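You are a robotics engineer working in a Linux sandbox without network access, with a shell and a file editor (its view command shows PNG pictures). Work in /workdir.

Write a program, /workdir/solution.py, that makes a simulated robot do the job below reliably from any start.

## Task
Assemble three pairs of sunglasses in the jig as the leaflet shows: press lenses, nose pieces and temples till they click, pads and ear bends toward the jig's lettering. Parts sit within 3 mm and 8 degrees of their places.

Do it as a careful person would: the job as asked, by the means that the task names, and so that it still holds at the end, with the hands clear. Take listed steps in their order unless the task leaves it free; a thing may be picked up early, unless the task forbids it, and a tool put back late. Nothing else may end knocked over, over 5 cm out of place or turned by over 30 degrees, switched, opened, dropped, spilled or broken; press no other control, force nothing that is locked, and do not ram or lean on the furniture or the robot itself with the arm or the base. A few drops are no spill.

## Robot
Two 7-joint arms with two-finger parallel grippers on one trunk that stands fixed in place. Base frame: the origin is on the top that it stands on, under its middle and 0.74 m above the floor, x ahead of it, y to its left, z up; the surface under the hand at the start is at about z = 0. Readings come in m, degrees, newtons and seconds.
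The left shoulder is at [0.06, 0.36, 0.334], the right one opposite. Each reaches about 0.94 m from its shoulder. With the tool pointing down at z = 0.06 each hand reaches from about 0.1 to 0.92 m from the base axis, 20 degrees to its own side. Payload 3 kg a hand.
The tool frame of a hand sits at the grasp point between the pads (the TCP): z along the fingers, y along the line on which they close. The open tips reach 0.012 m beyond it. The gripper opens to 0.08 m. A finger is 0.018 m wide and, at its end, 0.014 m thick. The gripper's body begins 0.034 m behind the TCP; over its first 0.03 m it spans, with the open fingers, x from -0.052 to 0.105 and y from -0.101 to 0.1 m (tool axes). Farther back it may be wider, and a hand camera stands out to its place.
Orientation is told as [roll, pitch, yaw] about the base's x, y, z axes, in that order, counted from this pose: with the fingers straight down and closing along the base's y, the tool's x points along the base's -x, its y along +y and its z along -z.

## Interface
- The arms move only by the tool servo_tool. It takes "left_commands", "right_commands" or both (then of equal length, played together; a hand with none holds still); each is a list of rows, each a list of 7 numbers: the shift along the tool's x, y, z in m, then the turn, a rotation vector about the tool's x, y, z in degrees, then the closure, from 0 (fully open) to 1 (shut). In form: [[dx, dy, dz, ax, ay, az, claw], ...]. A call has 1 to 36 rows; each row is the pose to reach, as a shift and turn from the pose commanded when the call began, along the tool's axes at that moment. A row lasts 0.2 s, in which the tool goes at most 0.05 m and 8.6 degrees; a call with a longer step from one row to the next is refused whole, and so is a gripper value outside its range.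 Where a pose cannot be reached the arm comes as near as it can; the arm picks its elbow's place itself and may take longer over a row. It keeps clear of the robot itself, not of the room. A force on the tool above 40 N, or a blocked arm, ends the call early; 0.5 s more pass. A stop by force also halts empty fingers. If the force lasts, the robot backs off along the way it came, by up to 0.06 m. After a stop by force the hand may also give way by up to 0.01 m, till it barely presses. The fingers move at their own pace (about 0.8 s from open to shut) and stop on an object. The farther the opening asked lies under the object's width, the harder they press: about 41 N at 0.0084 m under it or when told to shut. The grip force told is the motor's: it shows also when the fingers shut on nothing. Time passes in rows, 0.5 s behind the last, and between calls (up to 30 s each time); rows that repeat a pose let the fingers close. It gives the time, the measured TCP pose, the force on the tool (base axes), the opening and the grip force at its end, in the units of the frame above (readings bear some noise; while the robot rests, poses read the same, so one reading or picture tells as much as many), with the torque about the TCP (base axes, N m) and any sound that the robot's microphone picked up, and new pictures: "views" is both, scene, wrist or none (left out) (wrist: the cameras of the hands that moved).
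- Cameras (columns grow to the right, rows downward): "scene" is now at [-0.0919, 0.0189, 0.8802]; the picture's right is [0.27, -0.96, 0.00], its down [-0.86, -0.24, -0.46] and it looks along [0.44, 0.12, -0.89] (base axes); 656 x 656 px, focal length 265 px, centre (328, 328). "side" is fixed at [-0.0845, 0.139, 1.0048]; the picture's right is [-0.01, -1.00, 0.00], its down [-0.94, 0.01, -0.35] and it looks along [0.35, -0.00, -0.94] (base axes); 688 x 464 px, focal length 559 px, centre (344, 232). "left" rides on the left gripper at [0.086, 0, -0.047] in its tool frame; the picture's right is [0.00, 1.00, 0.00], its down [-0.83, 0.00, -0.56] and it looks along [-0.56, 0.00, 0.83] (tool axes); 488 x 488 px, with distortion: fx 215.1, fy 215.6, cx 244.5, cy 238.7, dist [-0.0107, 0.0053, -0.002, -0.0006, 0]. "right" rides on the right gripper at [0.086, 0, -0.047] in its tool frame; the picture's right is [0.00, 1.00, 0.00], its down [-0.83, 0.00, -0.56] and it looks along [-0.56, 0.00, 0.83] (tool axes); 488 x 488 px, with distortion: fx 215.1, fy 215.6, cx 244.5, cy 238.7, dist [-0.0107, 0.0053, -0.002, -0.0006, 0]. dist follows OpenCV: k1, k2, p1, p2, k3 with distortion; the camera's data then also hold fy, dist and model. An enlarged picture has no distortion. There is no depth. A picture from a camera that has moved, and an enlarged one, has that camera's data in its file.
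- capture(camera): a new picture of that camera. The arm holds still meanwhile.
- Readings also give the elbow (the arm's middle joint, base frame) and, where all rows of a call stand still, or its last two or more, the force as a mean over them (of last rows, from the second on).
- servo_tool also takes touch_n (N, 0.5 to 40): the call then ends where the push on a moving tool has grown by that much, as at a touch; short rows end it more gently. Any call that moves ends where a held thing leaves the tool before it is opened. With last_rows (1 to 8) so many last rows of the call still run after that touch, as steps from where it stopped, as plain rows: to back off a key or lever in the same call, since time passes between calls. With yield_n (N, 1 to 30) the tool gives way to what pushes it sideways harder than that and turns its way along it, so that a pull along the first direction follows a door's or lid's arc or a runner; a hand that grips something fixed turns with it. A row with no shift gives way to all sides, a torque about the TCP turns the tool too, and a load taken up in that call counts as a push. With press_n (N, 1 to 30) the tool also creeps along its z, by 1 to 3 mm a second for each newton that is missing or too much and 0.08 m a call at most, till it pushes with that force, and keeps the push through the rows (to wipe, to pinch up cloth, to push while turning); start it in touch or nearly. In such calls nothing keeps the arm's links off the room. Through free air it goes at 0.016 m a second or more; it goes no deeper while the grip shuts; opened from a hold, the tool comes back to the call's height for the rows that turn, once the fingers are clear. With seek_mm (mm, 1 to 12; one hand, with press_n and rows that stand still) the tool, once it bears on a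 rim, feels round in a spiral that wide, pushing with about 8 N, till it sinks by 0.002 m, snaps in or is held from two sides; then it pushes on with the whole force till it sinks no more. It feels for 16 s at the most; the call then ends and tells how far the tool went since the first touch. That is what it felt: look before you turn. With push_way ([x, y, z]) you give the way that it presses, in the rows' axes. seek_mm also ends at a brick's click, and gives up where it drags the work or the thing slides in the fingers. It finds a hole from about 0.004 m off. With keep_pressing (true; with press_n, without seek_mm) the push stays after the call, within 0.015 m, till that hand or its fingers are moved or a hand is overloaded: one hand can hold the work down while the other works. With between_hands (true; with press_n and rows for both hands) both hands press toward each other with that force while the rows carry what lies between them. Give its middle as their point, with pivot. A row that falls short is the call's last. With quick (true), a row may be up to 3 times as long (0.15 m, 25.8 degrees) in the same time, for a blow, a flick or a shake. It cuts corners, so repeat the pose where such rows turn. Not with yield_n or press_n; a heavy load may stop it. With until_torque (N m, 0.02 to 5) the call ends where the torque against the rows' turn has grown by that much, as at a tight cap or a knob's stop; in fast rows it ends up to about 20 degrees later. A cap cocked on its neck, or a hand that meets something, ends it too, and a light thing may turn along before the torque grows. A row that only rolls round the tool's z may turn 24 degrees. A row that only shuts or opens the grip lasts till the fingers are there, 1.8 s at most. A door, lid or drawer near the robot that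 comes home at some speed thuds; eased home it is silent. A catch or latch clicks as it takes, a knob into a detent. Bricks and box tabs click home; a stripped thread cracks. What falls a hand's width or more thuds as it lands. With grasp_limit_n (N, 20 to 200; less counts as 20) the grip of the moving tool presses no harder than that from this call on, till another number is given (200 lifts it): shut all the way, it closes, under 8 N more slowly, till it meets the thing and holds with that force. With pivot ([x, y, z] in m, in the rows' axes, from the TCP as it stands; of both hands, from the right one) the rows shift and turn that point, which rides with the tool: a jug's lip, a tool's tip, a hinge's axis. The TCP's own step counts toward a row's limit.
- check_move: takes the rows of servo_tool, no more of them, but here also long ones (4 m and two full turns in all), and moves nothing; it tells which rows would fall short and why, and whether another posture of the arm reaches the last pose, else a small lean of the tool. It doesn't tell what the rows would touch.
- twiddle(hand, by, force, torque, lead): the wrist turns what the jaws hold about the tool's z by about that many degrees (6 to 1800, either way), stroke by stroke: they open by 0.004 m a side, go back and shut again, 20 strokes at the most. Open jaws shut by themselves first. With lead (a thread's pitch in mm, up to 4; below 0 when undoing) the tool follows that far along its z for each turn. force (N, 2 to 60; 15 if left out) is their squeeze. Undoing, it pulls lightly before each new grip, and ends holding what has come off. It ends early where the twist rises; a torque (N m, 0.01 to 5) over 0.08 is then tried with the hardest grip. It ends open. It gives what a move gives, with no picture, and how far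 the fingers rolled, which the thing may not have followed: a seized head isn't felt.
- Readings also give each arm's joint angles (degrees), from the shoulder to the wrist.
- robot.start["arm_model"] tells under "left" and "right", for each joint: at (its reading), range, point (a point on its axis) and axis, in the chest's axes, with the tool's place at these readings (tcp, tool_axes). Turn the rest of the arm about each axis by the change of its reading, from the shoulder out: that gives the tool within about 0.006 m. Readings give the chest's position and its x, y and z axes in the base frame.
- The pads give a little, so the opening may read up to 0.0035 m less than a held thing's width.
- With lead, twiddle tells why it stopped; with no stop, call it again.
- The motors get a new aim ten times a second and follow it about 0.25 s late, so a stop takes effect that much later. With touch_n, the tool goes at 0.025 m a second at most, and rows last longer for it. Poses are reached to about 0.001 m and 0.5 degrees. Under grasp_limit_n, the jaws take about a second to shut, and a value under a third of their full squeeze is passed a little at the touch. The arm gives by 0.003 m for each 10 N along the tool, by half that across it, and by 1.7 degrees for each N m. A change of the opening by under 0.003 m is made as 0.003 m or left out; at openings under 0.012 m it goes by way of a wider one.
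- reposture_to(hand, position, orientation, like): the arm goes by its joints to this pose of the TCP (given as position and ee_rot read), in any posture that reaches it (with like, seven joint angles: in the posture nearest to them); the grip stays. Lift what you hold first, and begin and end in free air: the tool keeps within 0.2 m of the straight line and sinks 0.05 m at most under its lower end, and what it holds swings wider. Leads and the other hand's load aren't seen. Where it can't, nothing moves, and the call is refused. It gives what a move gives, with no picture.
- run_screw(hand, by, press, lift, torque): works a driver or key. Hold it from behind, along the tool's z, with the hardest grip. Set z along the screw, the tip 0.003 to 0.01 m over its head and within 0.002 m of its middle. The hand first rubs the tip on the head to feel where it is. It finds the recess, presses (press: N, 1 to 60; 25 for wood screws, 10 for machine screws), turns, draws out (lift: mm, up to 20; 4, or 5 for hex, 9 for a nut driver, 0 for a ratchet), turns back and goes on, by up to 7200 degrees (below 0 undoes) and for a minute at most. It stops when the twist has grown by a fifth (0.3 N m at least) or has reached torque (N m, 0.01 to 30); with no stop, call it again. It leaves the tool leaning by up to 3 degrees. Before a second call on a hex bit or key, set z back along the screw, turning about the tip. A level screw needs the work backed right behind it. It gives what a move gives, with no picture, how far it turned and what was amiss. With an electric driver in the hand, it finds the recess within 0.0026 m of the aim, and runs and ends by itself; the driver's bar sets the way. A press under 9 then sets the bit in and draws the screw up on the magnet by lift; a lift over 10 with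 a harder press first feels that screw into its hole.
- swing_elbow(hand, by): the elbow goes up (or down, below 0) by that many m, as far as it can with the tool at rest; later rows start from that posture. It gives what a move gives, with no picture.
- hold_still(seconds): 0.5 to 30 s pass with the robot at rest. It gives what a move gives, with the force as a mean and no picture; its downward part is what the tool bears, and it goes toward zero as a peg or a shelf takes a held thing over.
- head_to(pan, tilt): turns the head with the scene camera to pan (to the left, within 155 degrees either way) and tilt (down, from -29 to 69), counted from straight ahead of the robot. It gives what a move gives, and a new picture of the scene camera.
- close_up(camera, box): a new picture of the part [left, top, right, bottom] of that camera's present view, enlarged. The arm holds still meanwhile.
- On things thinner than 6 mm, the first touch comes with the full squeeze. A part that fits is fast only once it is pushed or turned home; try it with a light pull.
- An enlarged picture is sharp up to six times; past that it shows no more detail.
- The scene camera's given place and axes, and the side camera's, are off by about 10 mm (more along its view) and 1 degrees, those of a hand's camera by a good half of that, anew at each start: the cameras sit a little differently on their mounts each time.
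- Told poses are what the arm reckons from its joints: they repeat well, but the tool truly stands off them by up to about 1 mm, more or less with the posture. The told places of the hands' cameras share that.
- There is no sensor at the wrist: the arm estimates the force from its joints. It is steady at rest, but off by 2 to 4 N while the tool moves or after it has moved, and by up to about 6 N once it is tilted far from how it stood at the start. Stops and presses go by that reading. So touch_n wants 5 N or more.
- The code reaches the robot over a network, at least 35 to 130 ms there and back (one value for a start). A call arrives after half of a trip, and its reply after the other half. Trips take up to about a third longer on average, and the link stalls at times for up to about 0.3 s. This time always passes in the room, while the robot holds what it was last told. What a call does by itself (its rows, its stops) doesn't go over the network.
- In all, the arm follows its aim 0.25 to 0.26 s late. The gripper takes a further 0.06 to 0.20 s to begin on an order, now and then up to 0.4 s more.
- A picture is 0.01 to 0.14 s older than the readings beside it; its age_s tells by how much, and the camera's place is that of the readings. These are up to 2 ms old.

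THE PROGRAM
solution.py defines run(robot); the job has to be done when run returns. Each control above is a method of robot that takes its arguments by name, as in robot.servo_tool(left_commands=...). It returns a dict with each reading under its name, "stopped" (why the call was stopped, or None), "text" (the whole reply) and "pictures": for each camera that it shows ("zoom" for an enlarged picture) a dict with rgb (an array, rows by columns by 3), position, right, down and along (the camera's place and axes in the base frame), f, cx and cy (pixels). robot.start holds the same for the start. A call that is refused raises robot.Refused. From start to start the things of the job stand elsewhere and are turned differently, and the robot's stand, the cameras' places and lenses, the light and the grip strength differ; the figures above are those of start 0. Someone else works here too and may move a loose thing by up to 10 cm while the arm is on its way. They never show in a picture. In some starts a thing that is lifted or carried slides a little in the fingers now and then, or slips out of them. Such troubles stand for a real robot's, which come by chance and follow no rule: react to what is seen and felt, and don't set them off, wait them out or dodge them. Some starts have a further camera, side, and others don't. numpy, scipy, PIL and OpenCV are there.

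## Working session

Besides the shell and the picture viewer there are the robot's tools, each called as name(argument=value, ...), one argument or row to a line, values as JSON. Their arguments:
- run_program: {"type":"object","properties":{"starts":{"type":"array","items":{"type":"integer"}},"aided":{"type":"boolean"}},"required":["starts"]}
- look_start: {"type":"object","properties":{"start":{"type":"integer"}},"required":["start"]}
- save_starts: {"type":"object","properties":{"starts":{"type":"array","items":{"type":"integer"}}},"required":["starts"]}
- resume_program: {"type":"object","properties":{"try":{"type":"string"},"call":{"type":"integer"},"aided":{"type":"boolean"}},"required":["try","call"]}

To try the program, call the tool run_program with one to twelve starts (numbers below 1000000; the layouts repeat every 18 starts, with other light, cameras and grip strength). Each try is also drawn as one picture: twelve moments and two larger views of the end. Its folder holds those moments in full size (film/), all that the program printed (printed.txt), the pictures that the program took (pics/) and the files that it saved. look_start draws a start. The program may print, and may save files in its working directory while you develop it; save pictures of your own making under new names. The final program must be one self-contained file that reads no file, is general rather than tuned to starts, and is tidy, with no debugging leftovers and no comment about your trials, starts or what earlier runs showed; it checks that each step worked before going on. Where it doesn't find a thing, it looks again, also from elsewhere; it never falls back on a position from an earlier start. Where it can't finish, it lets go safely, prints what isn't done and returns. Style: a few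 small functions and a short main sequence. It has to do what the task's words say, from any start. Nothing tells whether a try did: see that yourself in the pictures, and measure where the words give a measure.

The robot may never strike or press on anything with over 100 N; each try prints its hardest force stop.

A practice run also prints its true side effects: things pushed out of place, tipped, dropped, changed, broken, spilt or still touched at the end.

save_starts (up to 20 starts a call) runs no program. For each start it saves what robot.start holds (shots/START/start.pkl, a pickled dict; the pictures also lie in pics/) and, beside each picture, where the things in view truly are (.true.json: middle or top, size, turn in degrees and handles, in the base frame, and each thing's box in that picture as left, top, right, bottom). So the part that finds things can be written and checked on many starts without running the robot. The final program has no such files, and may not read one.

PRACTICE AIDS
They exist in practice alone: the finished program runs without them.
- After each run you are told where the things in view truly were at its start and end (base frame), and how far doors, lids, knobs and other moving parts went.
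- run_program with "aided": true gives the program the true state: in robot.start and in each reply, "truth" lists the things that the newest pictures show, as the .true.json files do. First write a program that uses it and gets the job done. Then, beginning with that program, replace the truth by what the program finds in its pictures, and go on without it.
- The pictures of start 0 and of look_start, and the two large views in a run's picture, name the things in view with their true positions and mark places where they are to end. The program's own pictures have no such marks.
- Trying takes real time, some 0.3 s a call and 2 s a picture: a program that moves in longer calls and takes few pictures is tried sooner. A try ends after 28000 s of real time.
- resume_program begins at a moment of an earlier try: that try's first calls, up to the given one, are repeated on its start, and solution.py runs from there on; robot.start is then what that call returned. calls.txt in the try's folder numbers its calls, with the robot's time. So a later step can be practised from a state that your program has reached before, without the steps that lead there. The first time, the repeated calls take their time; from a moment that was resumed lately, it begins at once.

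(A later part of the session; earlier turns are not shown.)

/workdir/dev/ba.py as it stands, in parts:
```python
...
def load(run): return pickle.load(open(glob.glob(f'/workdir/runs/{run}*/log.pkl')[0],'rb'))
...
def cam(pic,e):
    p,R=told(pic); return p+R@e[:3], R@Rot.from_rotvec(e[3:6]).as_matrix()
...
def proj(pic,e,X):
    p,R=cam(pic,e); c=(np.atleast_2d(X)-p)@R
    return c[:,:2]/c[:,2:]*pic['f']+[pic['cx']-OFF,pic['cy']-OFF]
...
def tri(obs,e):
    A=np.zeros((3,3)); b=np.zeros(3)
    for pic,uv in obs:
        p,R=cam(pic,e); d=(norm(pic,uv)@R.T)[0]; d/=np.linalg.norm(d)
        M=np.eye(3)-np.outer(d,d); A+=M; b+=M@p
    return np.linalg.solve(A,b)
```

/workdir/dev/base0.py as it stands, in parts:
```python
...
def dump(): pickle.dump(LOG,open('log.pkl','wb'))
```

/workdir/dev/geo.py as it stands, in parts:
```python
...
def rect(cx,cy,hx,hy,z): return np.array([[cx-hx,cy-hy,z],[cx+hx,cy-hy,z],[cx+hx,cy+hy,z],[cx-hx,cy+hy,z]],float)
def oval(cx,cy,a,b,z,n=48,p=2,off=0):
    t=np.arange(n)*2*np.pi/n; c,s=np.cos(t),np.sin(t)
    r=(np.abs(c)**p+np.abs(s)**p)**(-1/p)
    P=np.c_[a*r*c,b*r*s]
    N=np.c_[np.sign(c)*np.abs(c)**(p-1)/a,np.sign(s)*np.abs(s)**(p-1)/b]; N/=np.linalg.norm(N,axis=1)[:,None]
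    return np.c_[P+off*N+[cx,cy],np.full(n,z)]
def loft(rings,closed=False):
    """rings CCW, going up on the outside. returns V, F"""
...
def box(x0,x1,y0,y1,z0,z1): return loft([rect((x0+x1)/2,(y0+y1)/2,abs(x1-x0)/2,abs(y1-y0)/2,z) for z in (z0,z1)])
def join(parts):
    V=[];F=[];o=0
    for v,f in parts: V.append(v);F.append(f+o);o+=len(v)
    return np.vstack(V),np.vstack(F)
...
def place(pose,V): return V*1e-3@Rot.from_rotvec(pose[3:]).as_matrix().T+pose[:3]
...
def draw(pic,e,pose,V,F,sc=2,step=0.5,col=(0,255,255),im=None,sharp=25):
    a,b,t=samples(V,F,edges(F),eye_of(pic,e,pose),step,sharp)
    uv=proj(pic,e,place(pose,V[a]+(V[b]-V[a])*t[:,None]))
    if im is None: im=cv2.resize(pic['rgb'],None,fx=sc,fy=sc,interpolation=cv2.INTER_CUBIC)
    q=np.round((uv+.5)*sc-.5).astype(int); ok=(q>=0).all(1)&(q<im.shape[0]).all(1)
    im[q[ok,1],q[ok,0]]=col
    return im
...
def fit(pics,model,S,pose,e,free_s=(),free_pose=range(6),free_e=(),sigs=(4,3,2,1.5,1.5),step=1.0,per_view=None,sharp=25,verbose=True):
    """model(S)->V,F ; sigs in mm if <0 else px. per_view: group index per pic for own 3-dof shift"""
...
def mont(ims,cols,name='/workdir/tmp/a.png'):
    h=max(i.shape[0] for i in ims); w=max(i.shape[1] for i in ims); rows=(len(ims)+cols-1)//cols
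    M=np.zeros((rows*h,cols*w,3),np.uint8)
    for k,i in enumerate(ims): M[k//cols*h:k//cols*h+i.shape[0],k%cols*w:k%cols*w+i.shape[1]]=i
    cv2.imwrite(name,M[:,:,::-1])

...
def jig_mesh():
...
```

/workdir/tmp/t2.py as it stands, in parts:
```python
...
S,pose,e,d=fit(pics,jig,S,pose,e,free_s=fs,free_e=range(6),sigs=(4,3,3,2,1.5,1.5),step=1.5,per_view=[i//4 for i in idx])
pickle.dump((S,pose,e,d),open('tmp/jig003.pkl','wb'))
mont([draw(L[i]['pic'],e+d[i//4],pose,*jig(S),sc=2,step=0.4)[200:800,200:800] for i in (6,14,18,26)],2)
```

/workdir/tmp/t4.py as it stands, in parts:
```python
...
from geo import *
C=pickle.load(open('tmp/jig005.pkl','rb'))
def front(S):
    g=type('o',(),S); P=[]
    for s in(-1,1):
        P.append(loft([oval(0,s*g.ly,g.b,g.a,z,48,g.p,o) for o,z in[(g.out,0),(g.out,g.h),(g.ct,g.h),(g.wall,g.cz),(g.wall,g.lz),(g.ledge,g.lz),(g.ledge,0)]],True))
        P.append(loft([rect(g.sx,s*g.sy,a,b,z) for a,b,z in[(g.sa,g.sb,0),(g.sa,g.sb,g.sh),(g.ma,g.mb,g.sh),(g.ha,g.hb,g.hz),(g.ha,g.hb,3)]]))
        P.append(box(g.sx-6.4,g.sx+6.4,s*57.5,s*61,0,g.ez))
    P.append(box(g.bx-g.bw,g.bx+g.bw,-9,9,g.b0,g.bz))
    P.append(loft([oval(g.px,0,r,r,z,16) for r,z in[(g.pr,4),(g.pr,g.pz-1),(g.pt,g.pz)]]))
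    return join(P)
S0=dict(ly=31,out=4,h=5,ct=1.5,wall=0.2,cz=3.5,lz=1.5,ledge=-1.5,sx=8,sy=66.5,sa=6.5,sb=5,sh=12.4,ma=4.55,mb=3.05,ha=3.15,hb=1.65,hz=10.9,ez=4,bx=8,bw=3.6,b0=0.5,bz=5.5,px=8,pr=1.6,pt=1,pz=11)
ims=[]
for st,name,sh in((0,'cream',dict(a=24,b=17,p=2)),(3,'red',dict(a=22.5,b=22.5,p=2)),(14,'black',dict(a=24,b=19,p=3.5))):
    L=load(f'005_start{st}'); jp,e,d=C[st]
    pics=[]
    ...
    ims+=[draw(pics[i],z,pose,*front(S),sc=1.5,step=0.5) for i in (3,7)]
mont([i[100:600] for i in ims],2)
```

View /workdir/tmp/a.png

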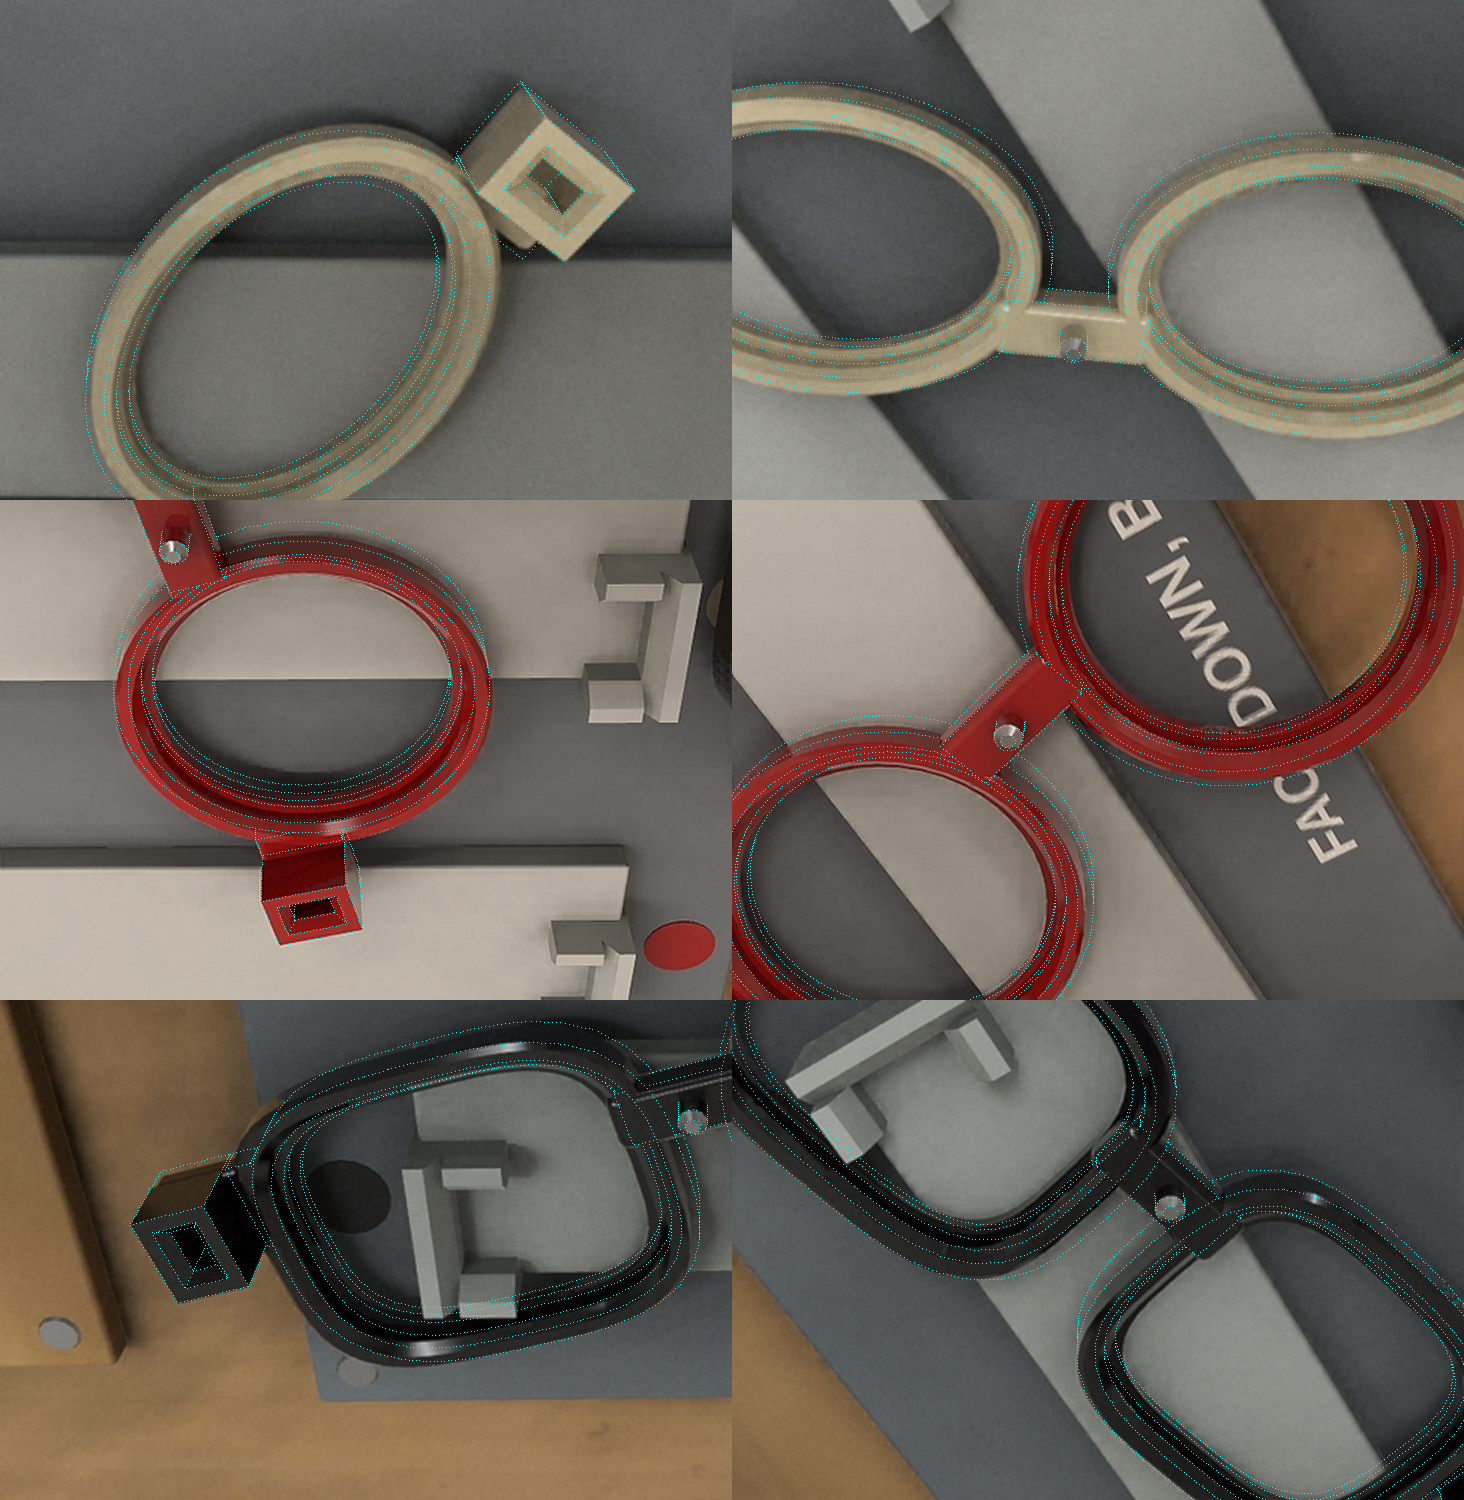

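```bash
cd /workdir; cat > tmp/t5.py <<'E'
import sys; sys.path.insert(0,'dev')
from geo import *
C=pickle.load(open('tmp/jig005.pkl','rb'))
ims=[]
for st,name,sh,pose in((0,'cream',dict(a=24,b=17,p=2),[384.93,-5.91,12.68,54.16]),(3,'red',dict(a=22.5,b=22.5,p=2),[279.65,-64.7,12.63,-74.68]),(14,'black',dict(a=24,b=19,p=3.2),[433.3,-17.43,12.23,195.13])):
    L=load(f'005_start{st}'); jp,e,d=C[st]; pics=[]
    pose=np.r_[np.array(pose[:3])*1e-3,0,0,np.radians(pose[3])]; z0=np.zeros(6)
    for l in L:
        if l['tag'].startswith('front'):
            p=dict(l['pic']); pos,R=cam(p,e+d[int(l['tag'][-1])]); p.update(position=pos,right=R[:,0],down=R[:,1],along=R[:,2]); pics.append(p)
            b=cv2.GaussianBlur(np.sqrt(p['rgb'].astype(np.float32)),(0,0),0.8)
            p['g']=np.minimum(np.sqrt((cv2.Sobel(b,-1,1,0)**2+cv2.Sobel(b,-1,0,1)**2).sum(2))/8,0.5)
    O,Z=np.meshgrid(np.arange(-4,7,0.1),np.arange(9,-2,-0.1))
    def section(ly,pw):
        A=np.zeros(O.shape)
        for s in(-1,1):
            r0=oval(0,s*ly,sh['b'],sh['a'],0,24,pw); N=oval(0,s*ly,sh['b'],sh['a'],0,24,pw,1)-r0
            X=r0[:,None,None]+N[:,None,None]*O[None,:,:,None]+Z[None,:,:,None]*[0,0,1]
            W=place(pose,X.reshape(-1,3))
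            for p in pics:
                uv=proj(p,z0,W).astype(np.float32).reshape(-1,O.shape[1],2)
                A+=cv2.remap(p['g'],uv,None,cv2.INTER_LINEAR).reshape(24,*O.shape).sum(0)
        return A
    R={(ly,pw):section(ly,pw) for ly in (31,31.5,32,32.5) for pw in ([2] if name!='black' else [3,3.2,3.5])}
    print({k:round(v.std(),1) for k,v in R.items()}); A=R[max(R,key=lambda k:R[k].std())]
    im=cv2.applyColorMap(cv2.resize((A/A.max()*255).astype(np.uint8),None,fx=4,fy=4),cv2.COLORMAP_TURBO)[:,:,::-1].copy()
    for k in range(11):
        cv2.line(im,(k*40+2,0),(k*40+2,440),(0,0,0)); cv2.line(im,(0,k*40+2),(440,k*40+2),(0,0,0))
        cv2.putText(im,str(k-4),(k*40+4,12),0,.4,(255,255,255)); cv2.putText(im,str(9-k),(2,k*40),0,.4,(255,255,255))
    ims.append(im)
mont(ims,3)
E
python3 tmp/t5.py
```

```text
{(31, 2): np.float64(18.5), (31.5, 2): np.float64(21.3), (32, 2): np.float64(24.9), (32.5, 2): np.float64(29.7)}
{(31, 2): np.float64(25.3), (31.5, 2): np.float64(28.0), (32, 2): np.float64(31.9), (32.5, 2): np.float64(37.1)}
{(31, 3): np.float64(23.8), (31, 3.2): np.float64(24.0), (31, 3.5): np.float64(24.2), (31.5, 3): np.float64(24.9), (31.5, 3.2): np.float64(25.2), (31.5, 3.5): np.float64(25.4), (32, 3): np.float64(27.0), (32, 3.2): np.float64(27.4), (32, 3.5): np.float64(27.8), (32.5, 3): np.float64(29.4), (32.5, 3.2): np.float64(30.5), (32.5, 3.5): np.float64(31.6)}
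```

View /workdir/tmp/a.png

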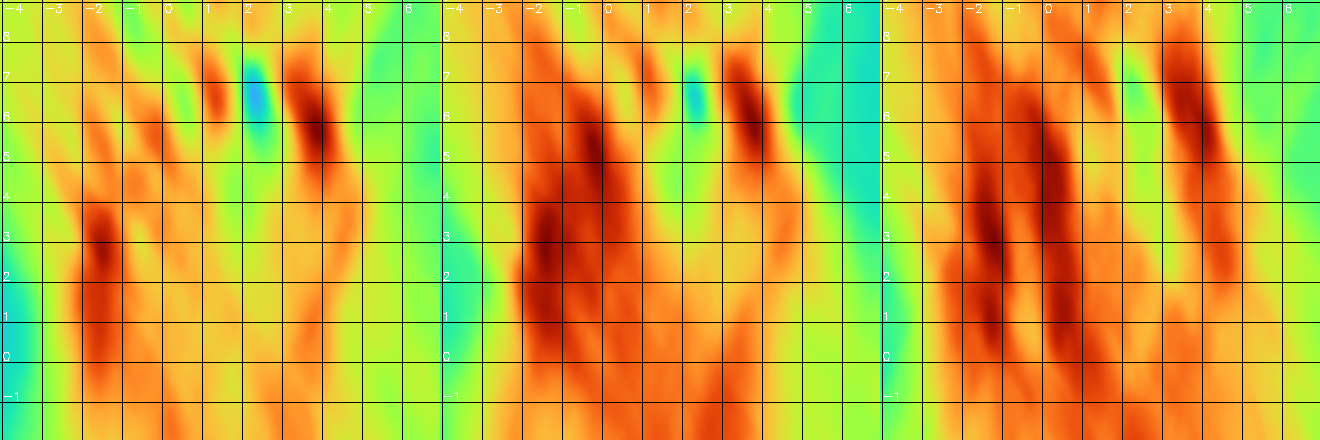

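```bash
cd /workdir; sed -i 's/for ly in (31,31.5,32,32.5)/for ly in (32.5,33,33.5)/; s/\[3,3.2,3.5\]/[3.5,3.8,4.2]/; s/round(v.std(),1)/round(float(v.std()),1)/' tmp/t5.py; python3 tmp/t5.py
```

```text
{(32.5, 2): 29.7, (33, 2): 33.2, (33.5, 2): 28.6}
{(32.5, 2): 37.1, (33, 2): 41.2, (33.5, 2): 38.0}
{(32.5, 3.5): 31.6, (32.5, 3.8): 31.7, (32.5, 4.2): 31.1, (33, 3.5): 34.5, (33, 3.8): 34.8, (33, 4.2): 33.8, (33.5, 3.5): 32.6, (33.5, 3.8): 32.8, (33.5, 4.2): 32.2}
```

View /workdir/tmp/a.png

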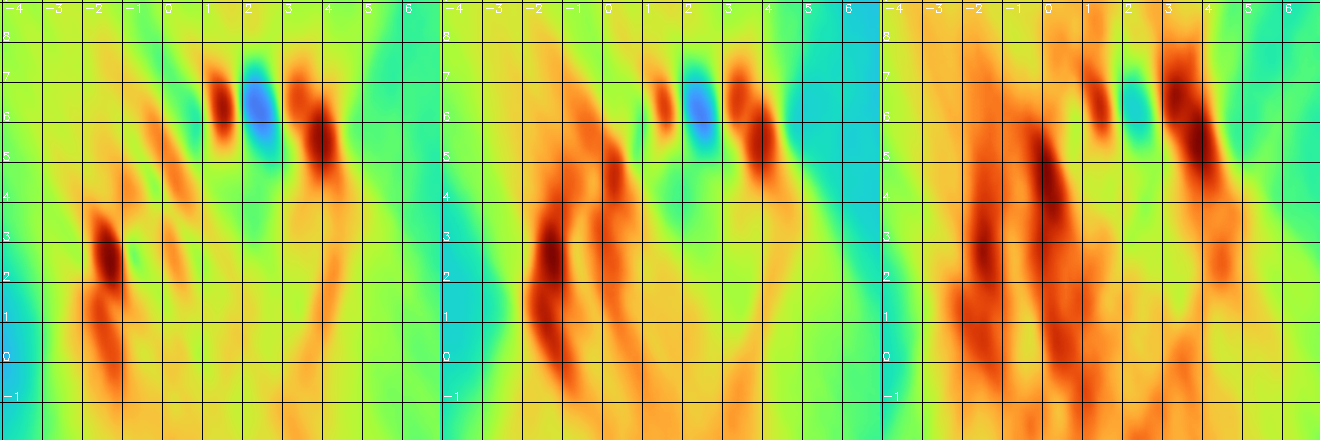

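```bash
cd /workdir; python3 - <<'E'
s=open('tmp/t4.py').read()
s=s.replace("[(g.out,0),(g.out,g.h),(g.ct,g.h),(g.wall,g.cz),(g.wall,g.lz),(g.ledge,g.lz),(g.ledge,0)]","[(g.o0,0),(g.out,g.z0),(g.out,g.z1),(g.o1,g.h),(g.ct,g.h),(g.wall,g.cz),(g.wall,g.lz),(g.ledge,g.lz),(g.ledge,g.z2),(g.l0,0)]")
s=s.replace("ly=31,out=4,h=5,ct=1.5,wall=0.2,cz=3.5,lz=1.5,ledge=-1.5","ly=33,out=4,h=6.4,ct=1.5,wall=0.25,cz=4.6,lz=2.6,ledge=-1.5,o0=3.2,z0=1,z1=5.5,o1=3.3,z2=0.8,l0=-1").replace("p=3.5","p=3.7").replace("bz=5.5","bz=6.4").replace("b0=0.5","b0=1.5").replace("bw=3.6","bw=4").replace("s*57.5","s*58.5").replace("s*61,0","s*61.6,0")
s=s.replace("mont([i[100:600] for i in ims],2)","mont([i[100:600] for i in ims[:2]],2)")
open('tmp/t4.py','w').write(s)
E
python3 tmp/t4.py | grep out; python3 - <<'E'
import sys; sys.path.insert(0,'/workdir/dev')
from geo import *
ims=[]
for st in (0,3,14):
    L=load(f'005_start{st}'); ims+=[l['pic']['rgb'] for l in L if l['tag']=='lens4']
mont(ims,3,'/workdir/tmp/b.png')
E
```

```text
med res 0.612 pose [384.97  -5.89  12.68] [ 0.    0.   54.16] e [0. 0. 0.] [0. 0. 0.] {'ly': 32.99, 'out': 4.03, 'h': 6.4, 'ct': 1.53, 'wall': 0.34, 'cz': 4.76, 'lz': 2.6, 'ledge': -1.29, 'o0': 3.2, 'z0': 1.12, 'z1': 5.52, 'o1': 3.36, 'z2': 0.5, 'l0': -0.98, 'sx': 7.97, 'sy': 66.48, 'sa': 6.56, 'sb': 5.07, 'sh': 12.34, 'ma': 4.56, 'mb': 3.05, 'ha': 3.12, 'hb': 1.64, 'hz': 10.88, 'ez': 3.86, 'bx': 7.98, 'bw': 3.99, 'b0': 1.69, 'bz': 5.42, 'px': 8.0, 'pr': 1.79, 'pt': 0.93, 'pz': 10.8}
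med res 0.786 pose [279.68 -64.78  12.63] [  0.     0.   -74.68] e [0. 0. 0.] [0. 0. 0.] {'ly': 33.0, 'out': 4.01, 'h': 6.37, 'ct': 1.59, 'wall': 0.33, 'cz': 4.68, 'lz': 2.64, 'ledge': -1.21, 'o0': 3.2, 'z0': 1.04, 'z1': 5.58, 'o1': 3.34, 'z2': 0.5, 'l0': -0.89, 'sx': 8.02, 'sy': 66.49, 'sa': 6.5, 'sb': 5.02, 'sh': 12.36, 'ma': 4.58, 'mb': 3.08, 'ha': 3.14, 'hb': 1.66, 'hz': 10.97, 'ez': 3.25, 'bx': 8.02, 'bw': 3.93, 'b0': 1.41, 'bz': 4.94, 'px': 8.01, 'pr': 1.81, 'pt': 0.91, 'pz': 10.86}
med res 0.938 pose [433.28 -17.46  12.23] [  0.     0.   195.12] e [0. 0. 0.] [0. 0. 0.] {'ly': 33.01, 'out': 3.97, 'h': 6.46, 'ct': 1.45, 'wall': 0.1, 'cz': 4.62, 'lz': 2.7, 'ledge': -1.36, 'o0': 3.2, 'z0': 1.23, 'z1': 5.62, 'o1': 3.3, 'z2': 0.2, 'l0': -1.15, 'sx': 8.0, 'sy': 66.47, 'sa': 6.45, 'sb': 5.06, 'sh': 12.41, 'ma': 4.55, 'mb': 3.04, 'ha': 3.17, 'hb': 1.65, 'hz': 10.9, 'ez': 3.4, 'bx': 8.02, 'bw': 3.86, 'b0': 2.0, 'bz': 5.08, 'px': 7.99, 'pr': 1.8, 'pt': 0.93, 'pz': 10.78, 'p': 3.91}
```

View /workdir/tmp/a.png

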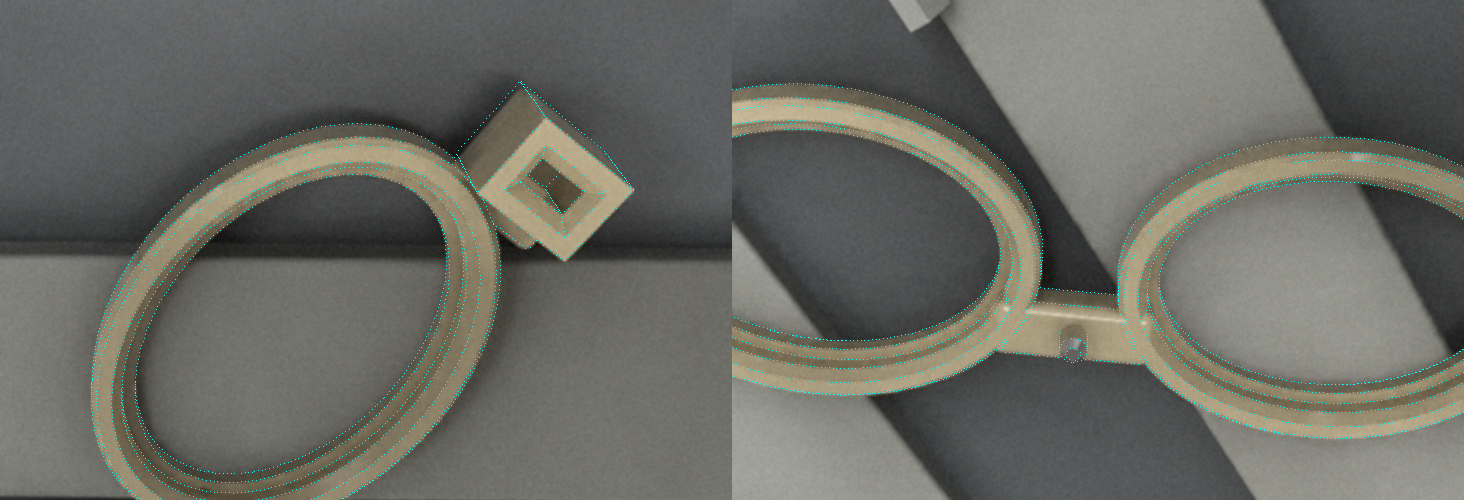

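View /workdir/tmp/b.png

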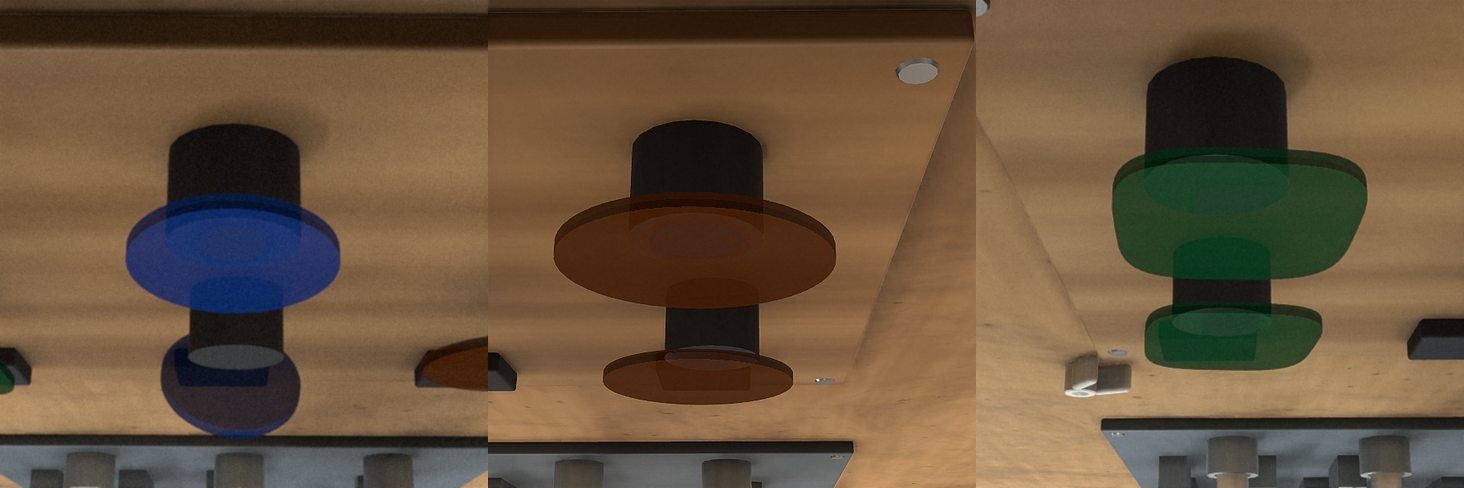

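```bash
cd /workdir
cat >> dev/geo.py <<'E'
def front_mesh(a,b,p):
    P=[]
    for s in(-1,1):
        P.append(loft([oval(0,s*33,a,b,z,48,p,o) for o,z in[(3.2,0),(4,1.1),(4,5.5),(3.3,6.4),(1.5,6.4),(.3,4.7),(.3,2.6),(-1.3,2.6),(-1.3,.5),(-1,0)]],True))
        P.append(loft([rect(8,s*66.5,a_,b_,z) for a_,b_,z in[(6.5,5,0),(6.5,5,12.4),(4.55,3.05,12.4),(3.15,1.65,10.9),(3.15,1.65,3)]]))
    P.append(box(4,12,-10,10,1.5,5.4))
    P.append(loft([oval(8,0,r,r,z,16) for r,z in[(1.8,4),(1.8,9.8),(.9,10.8)]]))
    return join(P)
def fixed(pic,e):
    p=dict(pic); pos,R=cam(p,e); p.update(position=pos,right=R[:,0],down=R[:,1],along=R[:,2]); return p
E
cat > tmp/t6.py <<'E'
import sys; sys.path.insert(0,'dev')
from geo import *
L=load('003'); jm=jig_mesh()
idx=[i for i,l in enumerate(L[:34]) if 'dist' not in l['pic'] and l['tag']!='lens']; G=[i//4 if i<28 else 7+(i-28)//2 for i in idx]
_,jp,e,d=pickle.load(open('tmp/jig003.pkl','rb'))
_,jp,e,d=fit([L[i]['pic'] for i in idx],lambda S:jm,{},jp,e,free_e=range(6),sigs=(-1,-.6,-.4,2,1.5),step=1.5,per_view=G)
def nose(S):
    g=type('o',(),S)
    P=[loft([oval(0,0,r,r,z,24) for r,z in[(g.r,0),(g.r,g.h),(g.cr,g.h),(g.br,g.cz),(g.br,g.h-g.cz),(g.cr,0)]],True)]
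    for s in(-1,1):
        V,F=loft([oval(-g.wc,0,g.wl-o,g.wt-o,z,24,6) for o,z in[(.8,g.w0),(0,g.w0+.8),(0,g.w1-.8),(.8,g.w1)]])
        P.append(((V+[0,s*g.wy,0])@Rot.from_euler('z',s*g.ang,degrees=True).as_matrix(),F))
    return join(P)
S=dict(r=4.6,h=10,cr=2.9,br=1.9,cz=9,wc=11,wl=7.2,wt=1.7,w0=0,w1=10,wy=0,ang=32)
pics=[fixed(L[i]['pic'],e+d[G[idx.index(i)]]) for i in (29,31,33,3,7,11,19,23)]
z=np.zeros(6)
X=tri([(pics[0],(261,240)),(pics[1],(257,254))],z); print(X)
pose=np.r_[X[:2],jp[2]+0.0085,0,0,np.radians(42)]
S,pose,_,_=fit(pics,nose,S,pose,z,free_s=['r','ang','wc'],free_pose=[0,1,2,5],sigs=(-1,-.7,-.5,-.5),step=.5,sharp=50)
S,pose,_,_=fit(pics,nose,S,pose,z,free_s=S,free_pose=[0,1,2,5],sigs=(-.5,-.4,-.3,-.2,-.2),step=.5,sharp=50)
mont([draw(p,z,pose,*nose(S),sc=2,step=.15,sharp=50)[100:700,150:650] for p in pics[:3]],3)
E
python3 tmp/t6.py
```

```text
med res 0.574 pose [365.61 -79.5    0.38] [ 0.05 -0.08 -0.19] e [3.33 3.61 1.02] [0.3   0.151 0.404] {}
[[-0.08 -0.35  0.12 -0.06 -0.01  0.03]
 [-0.14  0.07  0.23 -0.06  0.06 -0.01]
 [ 0.02  0.55  0.15  0.09 -0.03 -0.  ]
 [ 0.1  -0.08  0.24 -0.06 -0.06 -0.02]
 [ 0.05  0.13  0.22  0.   -0.02 -0.01]
 [-0.   -0.2  -0.23 -0.03 -0.01  0.  ]
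 [ 0.13  0.42 -0.01  0.07 -0.05 -0.  ]
 [ 0.03 -0.24  0.08  0.06  0.06 -0.01]
 [-0.09 -0.23 -0.08 -0.02  0.05  0.02]
 [-0.02 -0.07 -0.71  0.01  0.01 -0.01]]
[ 0.3040564  -0.16289878  0.0169259 ]
med res 0.695 pose [ 304.31 -163.35    8.45] [ 0.    0.   41.65] e [0. 0. 0.] [0. 0. 0.] {'r': 5.46, 'ang': 31.34, 'wc': 10.49}
med res 0.675 pose [ 304.3  -163.3     9.08] [ 0.    0.   41.84] e [0. 0. 0.] [0. 0. 0.] {'r': 5.55, 'h': 9.17, 'cr': 2.9, 'br': 1.98, 'cz': 8.58, 'wc': 10.94, 'wl': 6.75, 'wt': 1.82, 'w0': -0.42, 'w1': 9.38, 'wy': 0.27, 'ang': 29.77}
```

View /workdir/tmp/a.png

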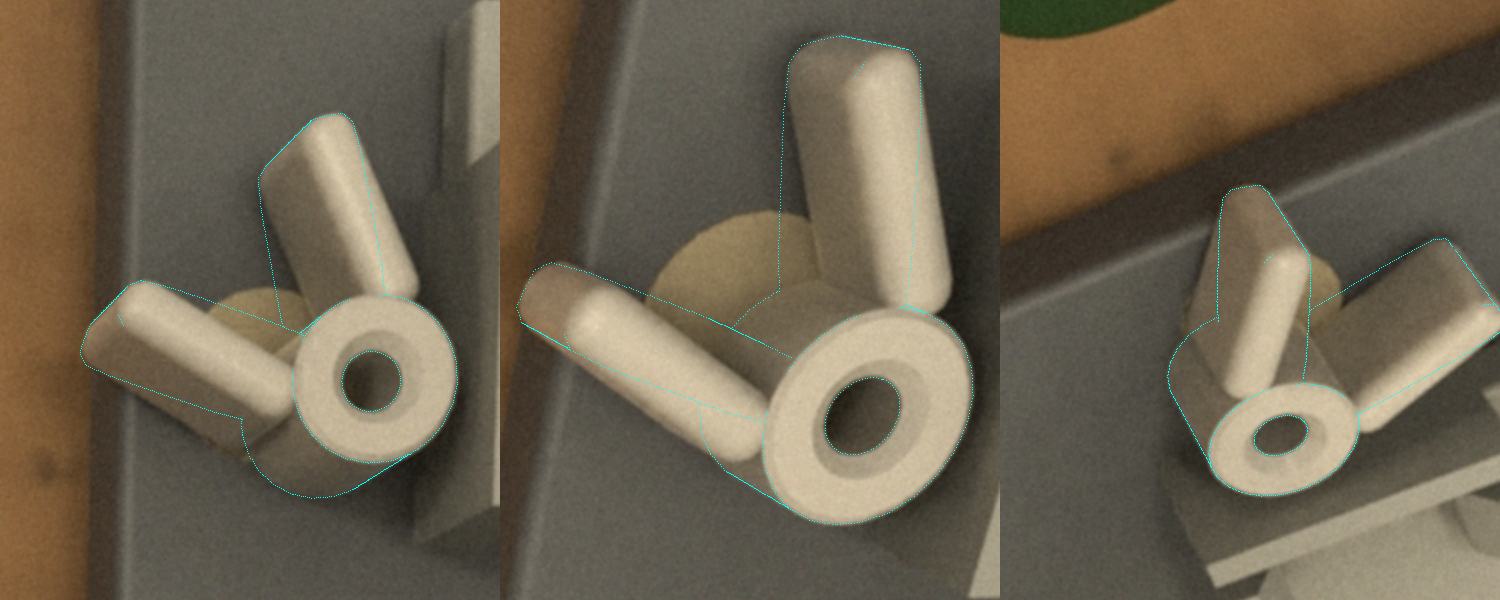

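```bash
cd /workdir; sed -i "s/S=dict(r=4.6.*/S=dict(r=5.5,h=10,cr=3.3,br=1.95,cz=8.7,wc=10.5,wl=7,wt=1.8,w0=0,w1=10,wy=2.9,ang=20)/; s/free_s=\['r','ang','wc'\]/free_s=['wy','ang','wc']/; s/sharp=50/sharp=38/g; s/oval(-g.wc,0,g.wl-o,g.wt-o,z,24,6)/oval(-g.wc,0,g.wl-o,g.wt-o,z,32,8)/" tmp/t6.py; python3 tmp/t6.py | tail -2
cat > tmp/t7.py <<'E'
import sys; sys.path.insert(0,'dev')
from geo import *
L=load('003'); fm=front_mesh(17,24,2)
pics=[l['pic'] for l in L[34:50]]
pose=np.array([0.436,0.148,0.018,0,0,np.radians(-6)]); z=np.zeros(6)
_,pose,e,_=fit(pics,lambda S:fm,{},pose,z,free_pose=[],free_e=range(6),sigs=(-8,-6,-5,-4,-3,-2,-2,-1.5,-1,-1,-.5),step=2)
_,pose,e,d=fit(pics,lambda S:fm,{},pose,e,free_pose=[0,1,5],free_e=range(6),sigs=(-1,-.5,-.3,-.3),step=2)
L4=load('004')
c=(0.27,0.08)
ims=[]
for i in (18,19,20,21,22):
    p=L4[i]['pic']; res=0.00017
    Z,Y=np.meshgrid(np.arange(0.16,-0.002,-res),np.arange(0.245,0.30,res),indexing='ij')
    uv=proj(p,e,np.c_[np.full(Y.size,0.4668),Y.ravel(),Z.ravel()]).reshape(*Y.shape,2).astype(np.float32)
    im=cv2.remap(p['rgb'],uv,None,cv2.INTER_CUBIC); im=cv2.convertScaleAbs(im,alpha=1.5)
    for k in range(0,160,10): r=int((160-k)/res/1e3); cv2.line(im,(0,r),(400,r),(0,255,255)); cv2.putText(im,str(k),(0,r-2),0,.4,(255,255,255))
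    for k in range(250,300,5): r=int((k-245)/res/1e3); cv2.line(im,(r,0),(r,1000),(0,155,155)); cv2.putText(im,str(k),(r,10),0,.3,(255,255,255))
    ims.append(im)
mont(ims[1:],4,'tmp/b.png')
pickle.dump(e,open('tmp/e_left2.pkl','wb'))
E
python3 tmp/t7.py
```

```text
med res 0.781 pose [ 304.3  -163.34    8.58] [ 0.    0.   42.01] e [0. 0. 0.] [0. 0. 0.] {'wy': 3.43, 'ang': 18.31, 'wc': 10.3}
med res 0.791 pose [ 304.3  -163.32    9.11] [ 0.    0.   41.89] e [0. 0. 0.] [0. 0. 0.] {'r': 5.55, 'h': 9.14, 'cr': 3.3, 'br': 1.98, 'cz': 8.54, 'wc': 10.16, 'wl': 7.12, 'wt': 1.72, 'w0': -0.37, 'w1': 9.38, 'wy': 3.62, 'ang': 17.64}
med res 0.864 pose [436. 148.  18.] [ 0.  0. -6.] e [ -2.92   2.62 -10.46] [ 0.991  0.426 -0.27 ] {}
med res 0.863 pose [436.24 148.86  18.  ] [ 0.    0.   -6.52] e [ -1.95  -0.79 -10.4 ] [0.206 0.37  0.12 ] {}
```

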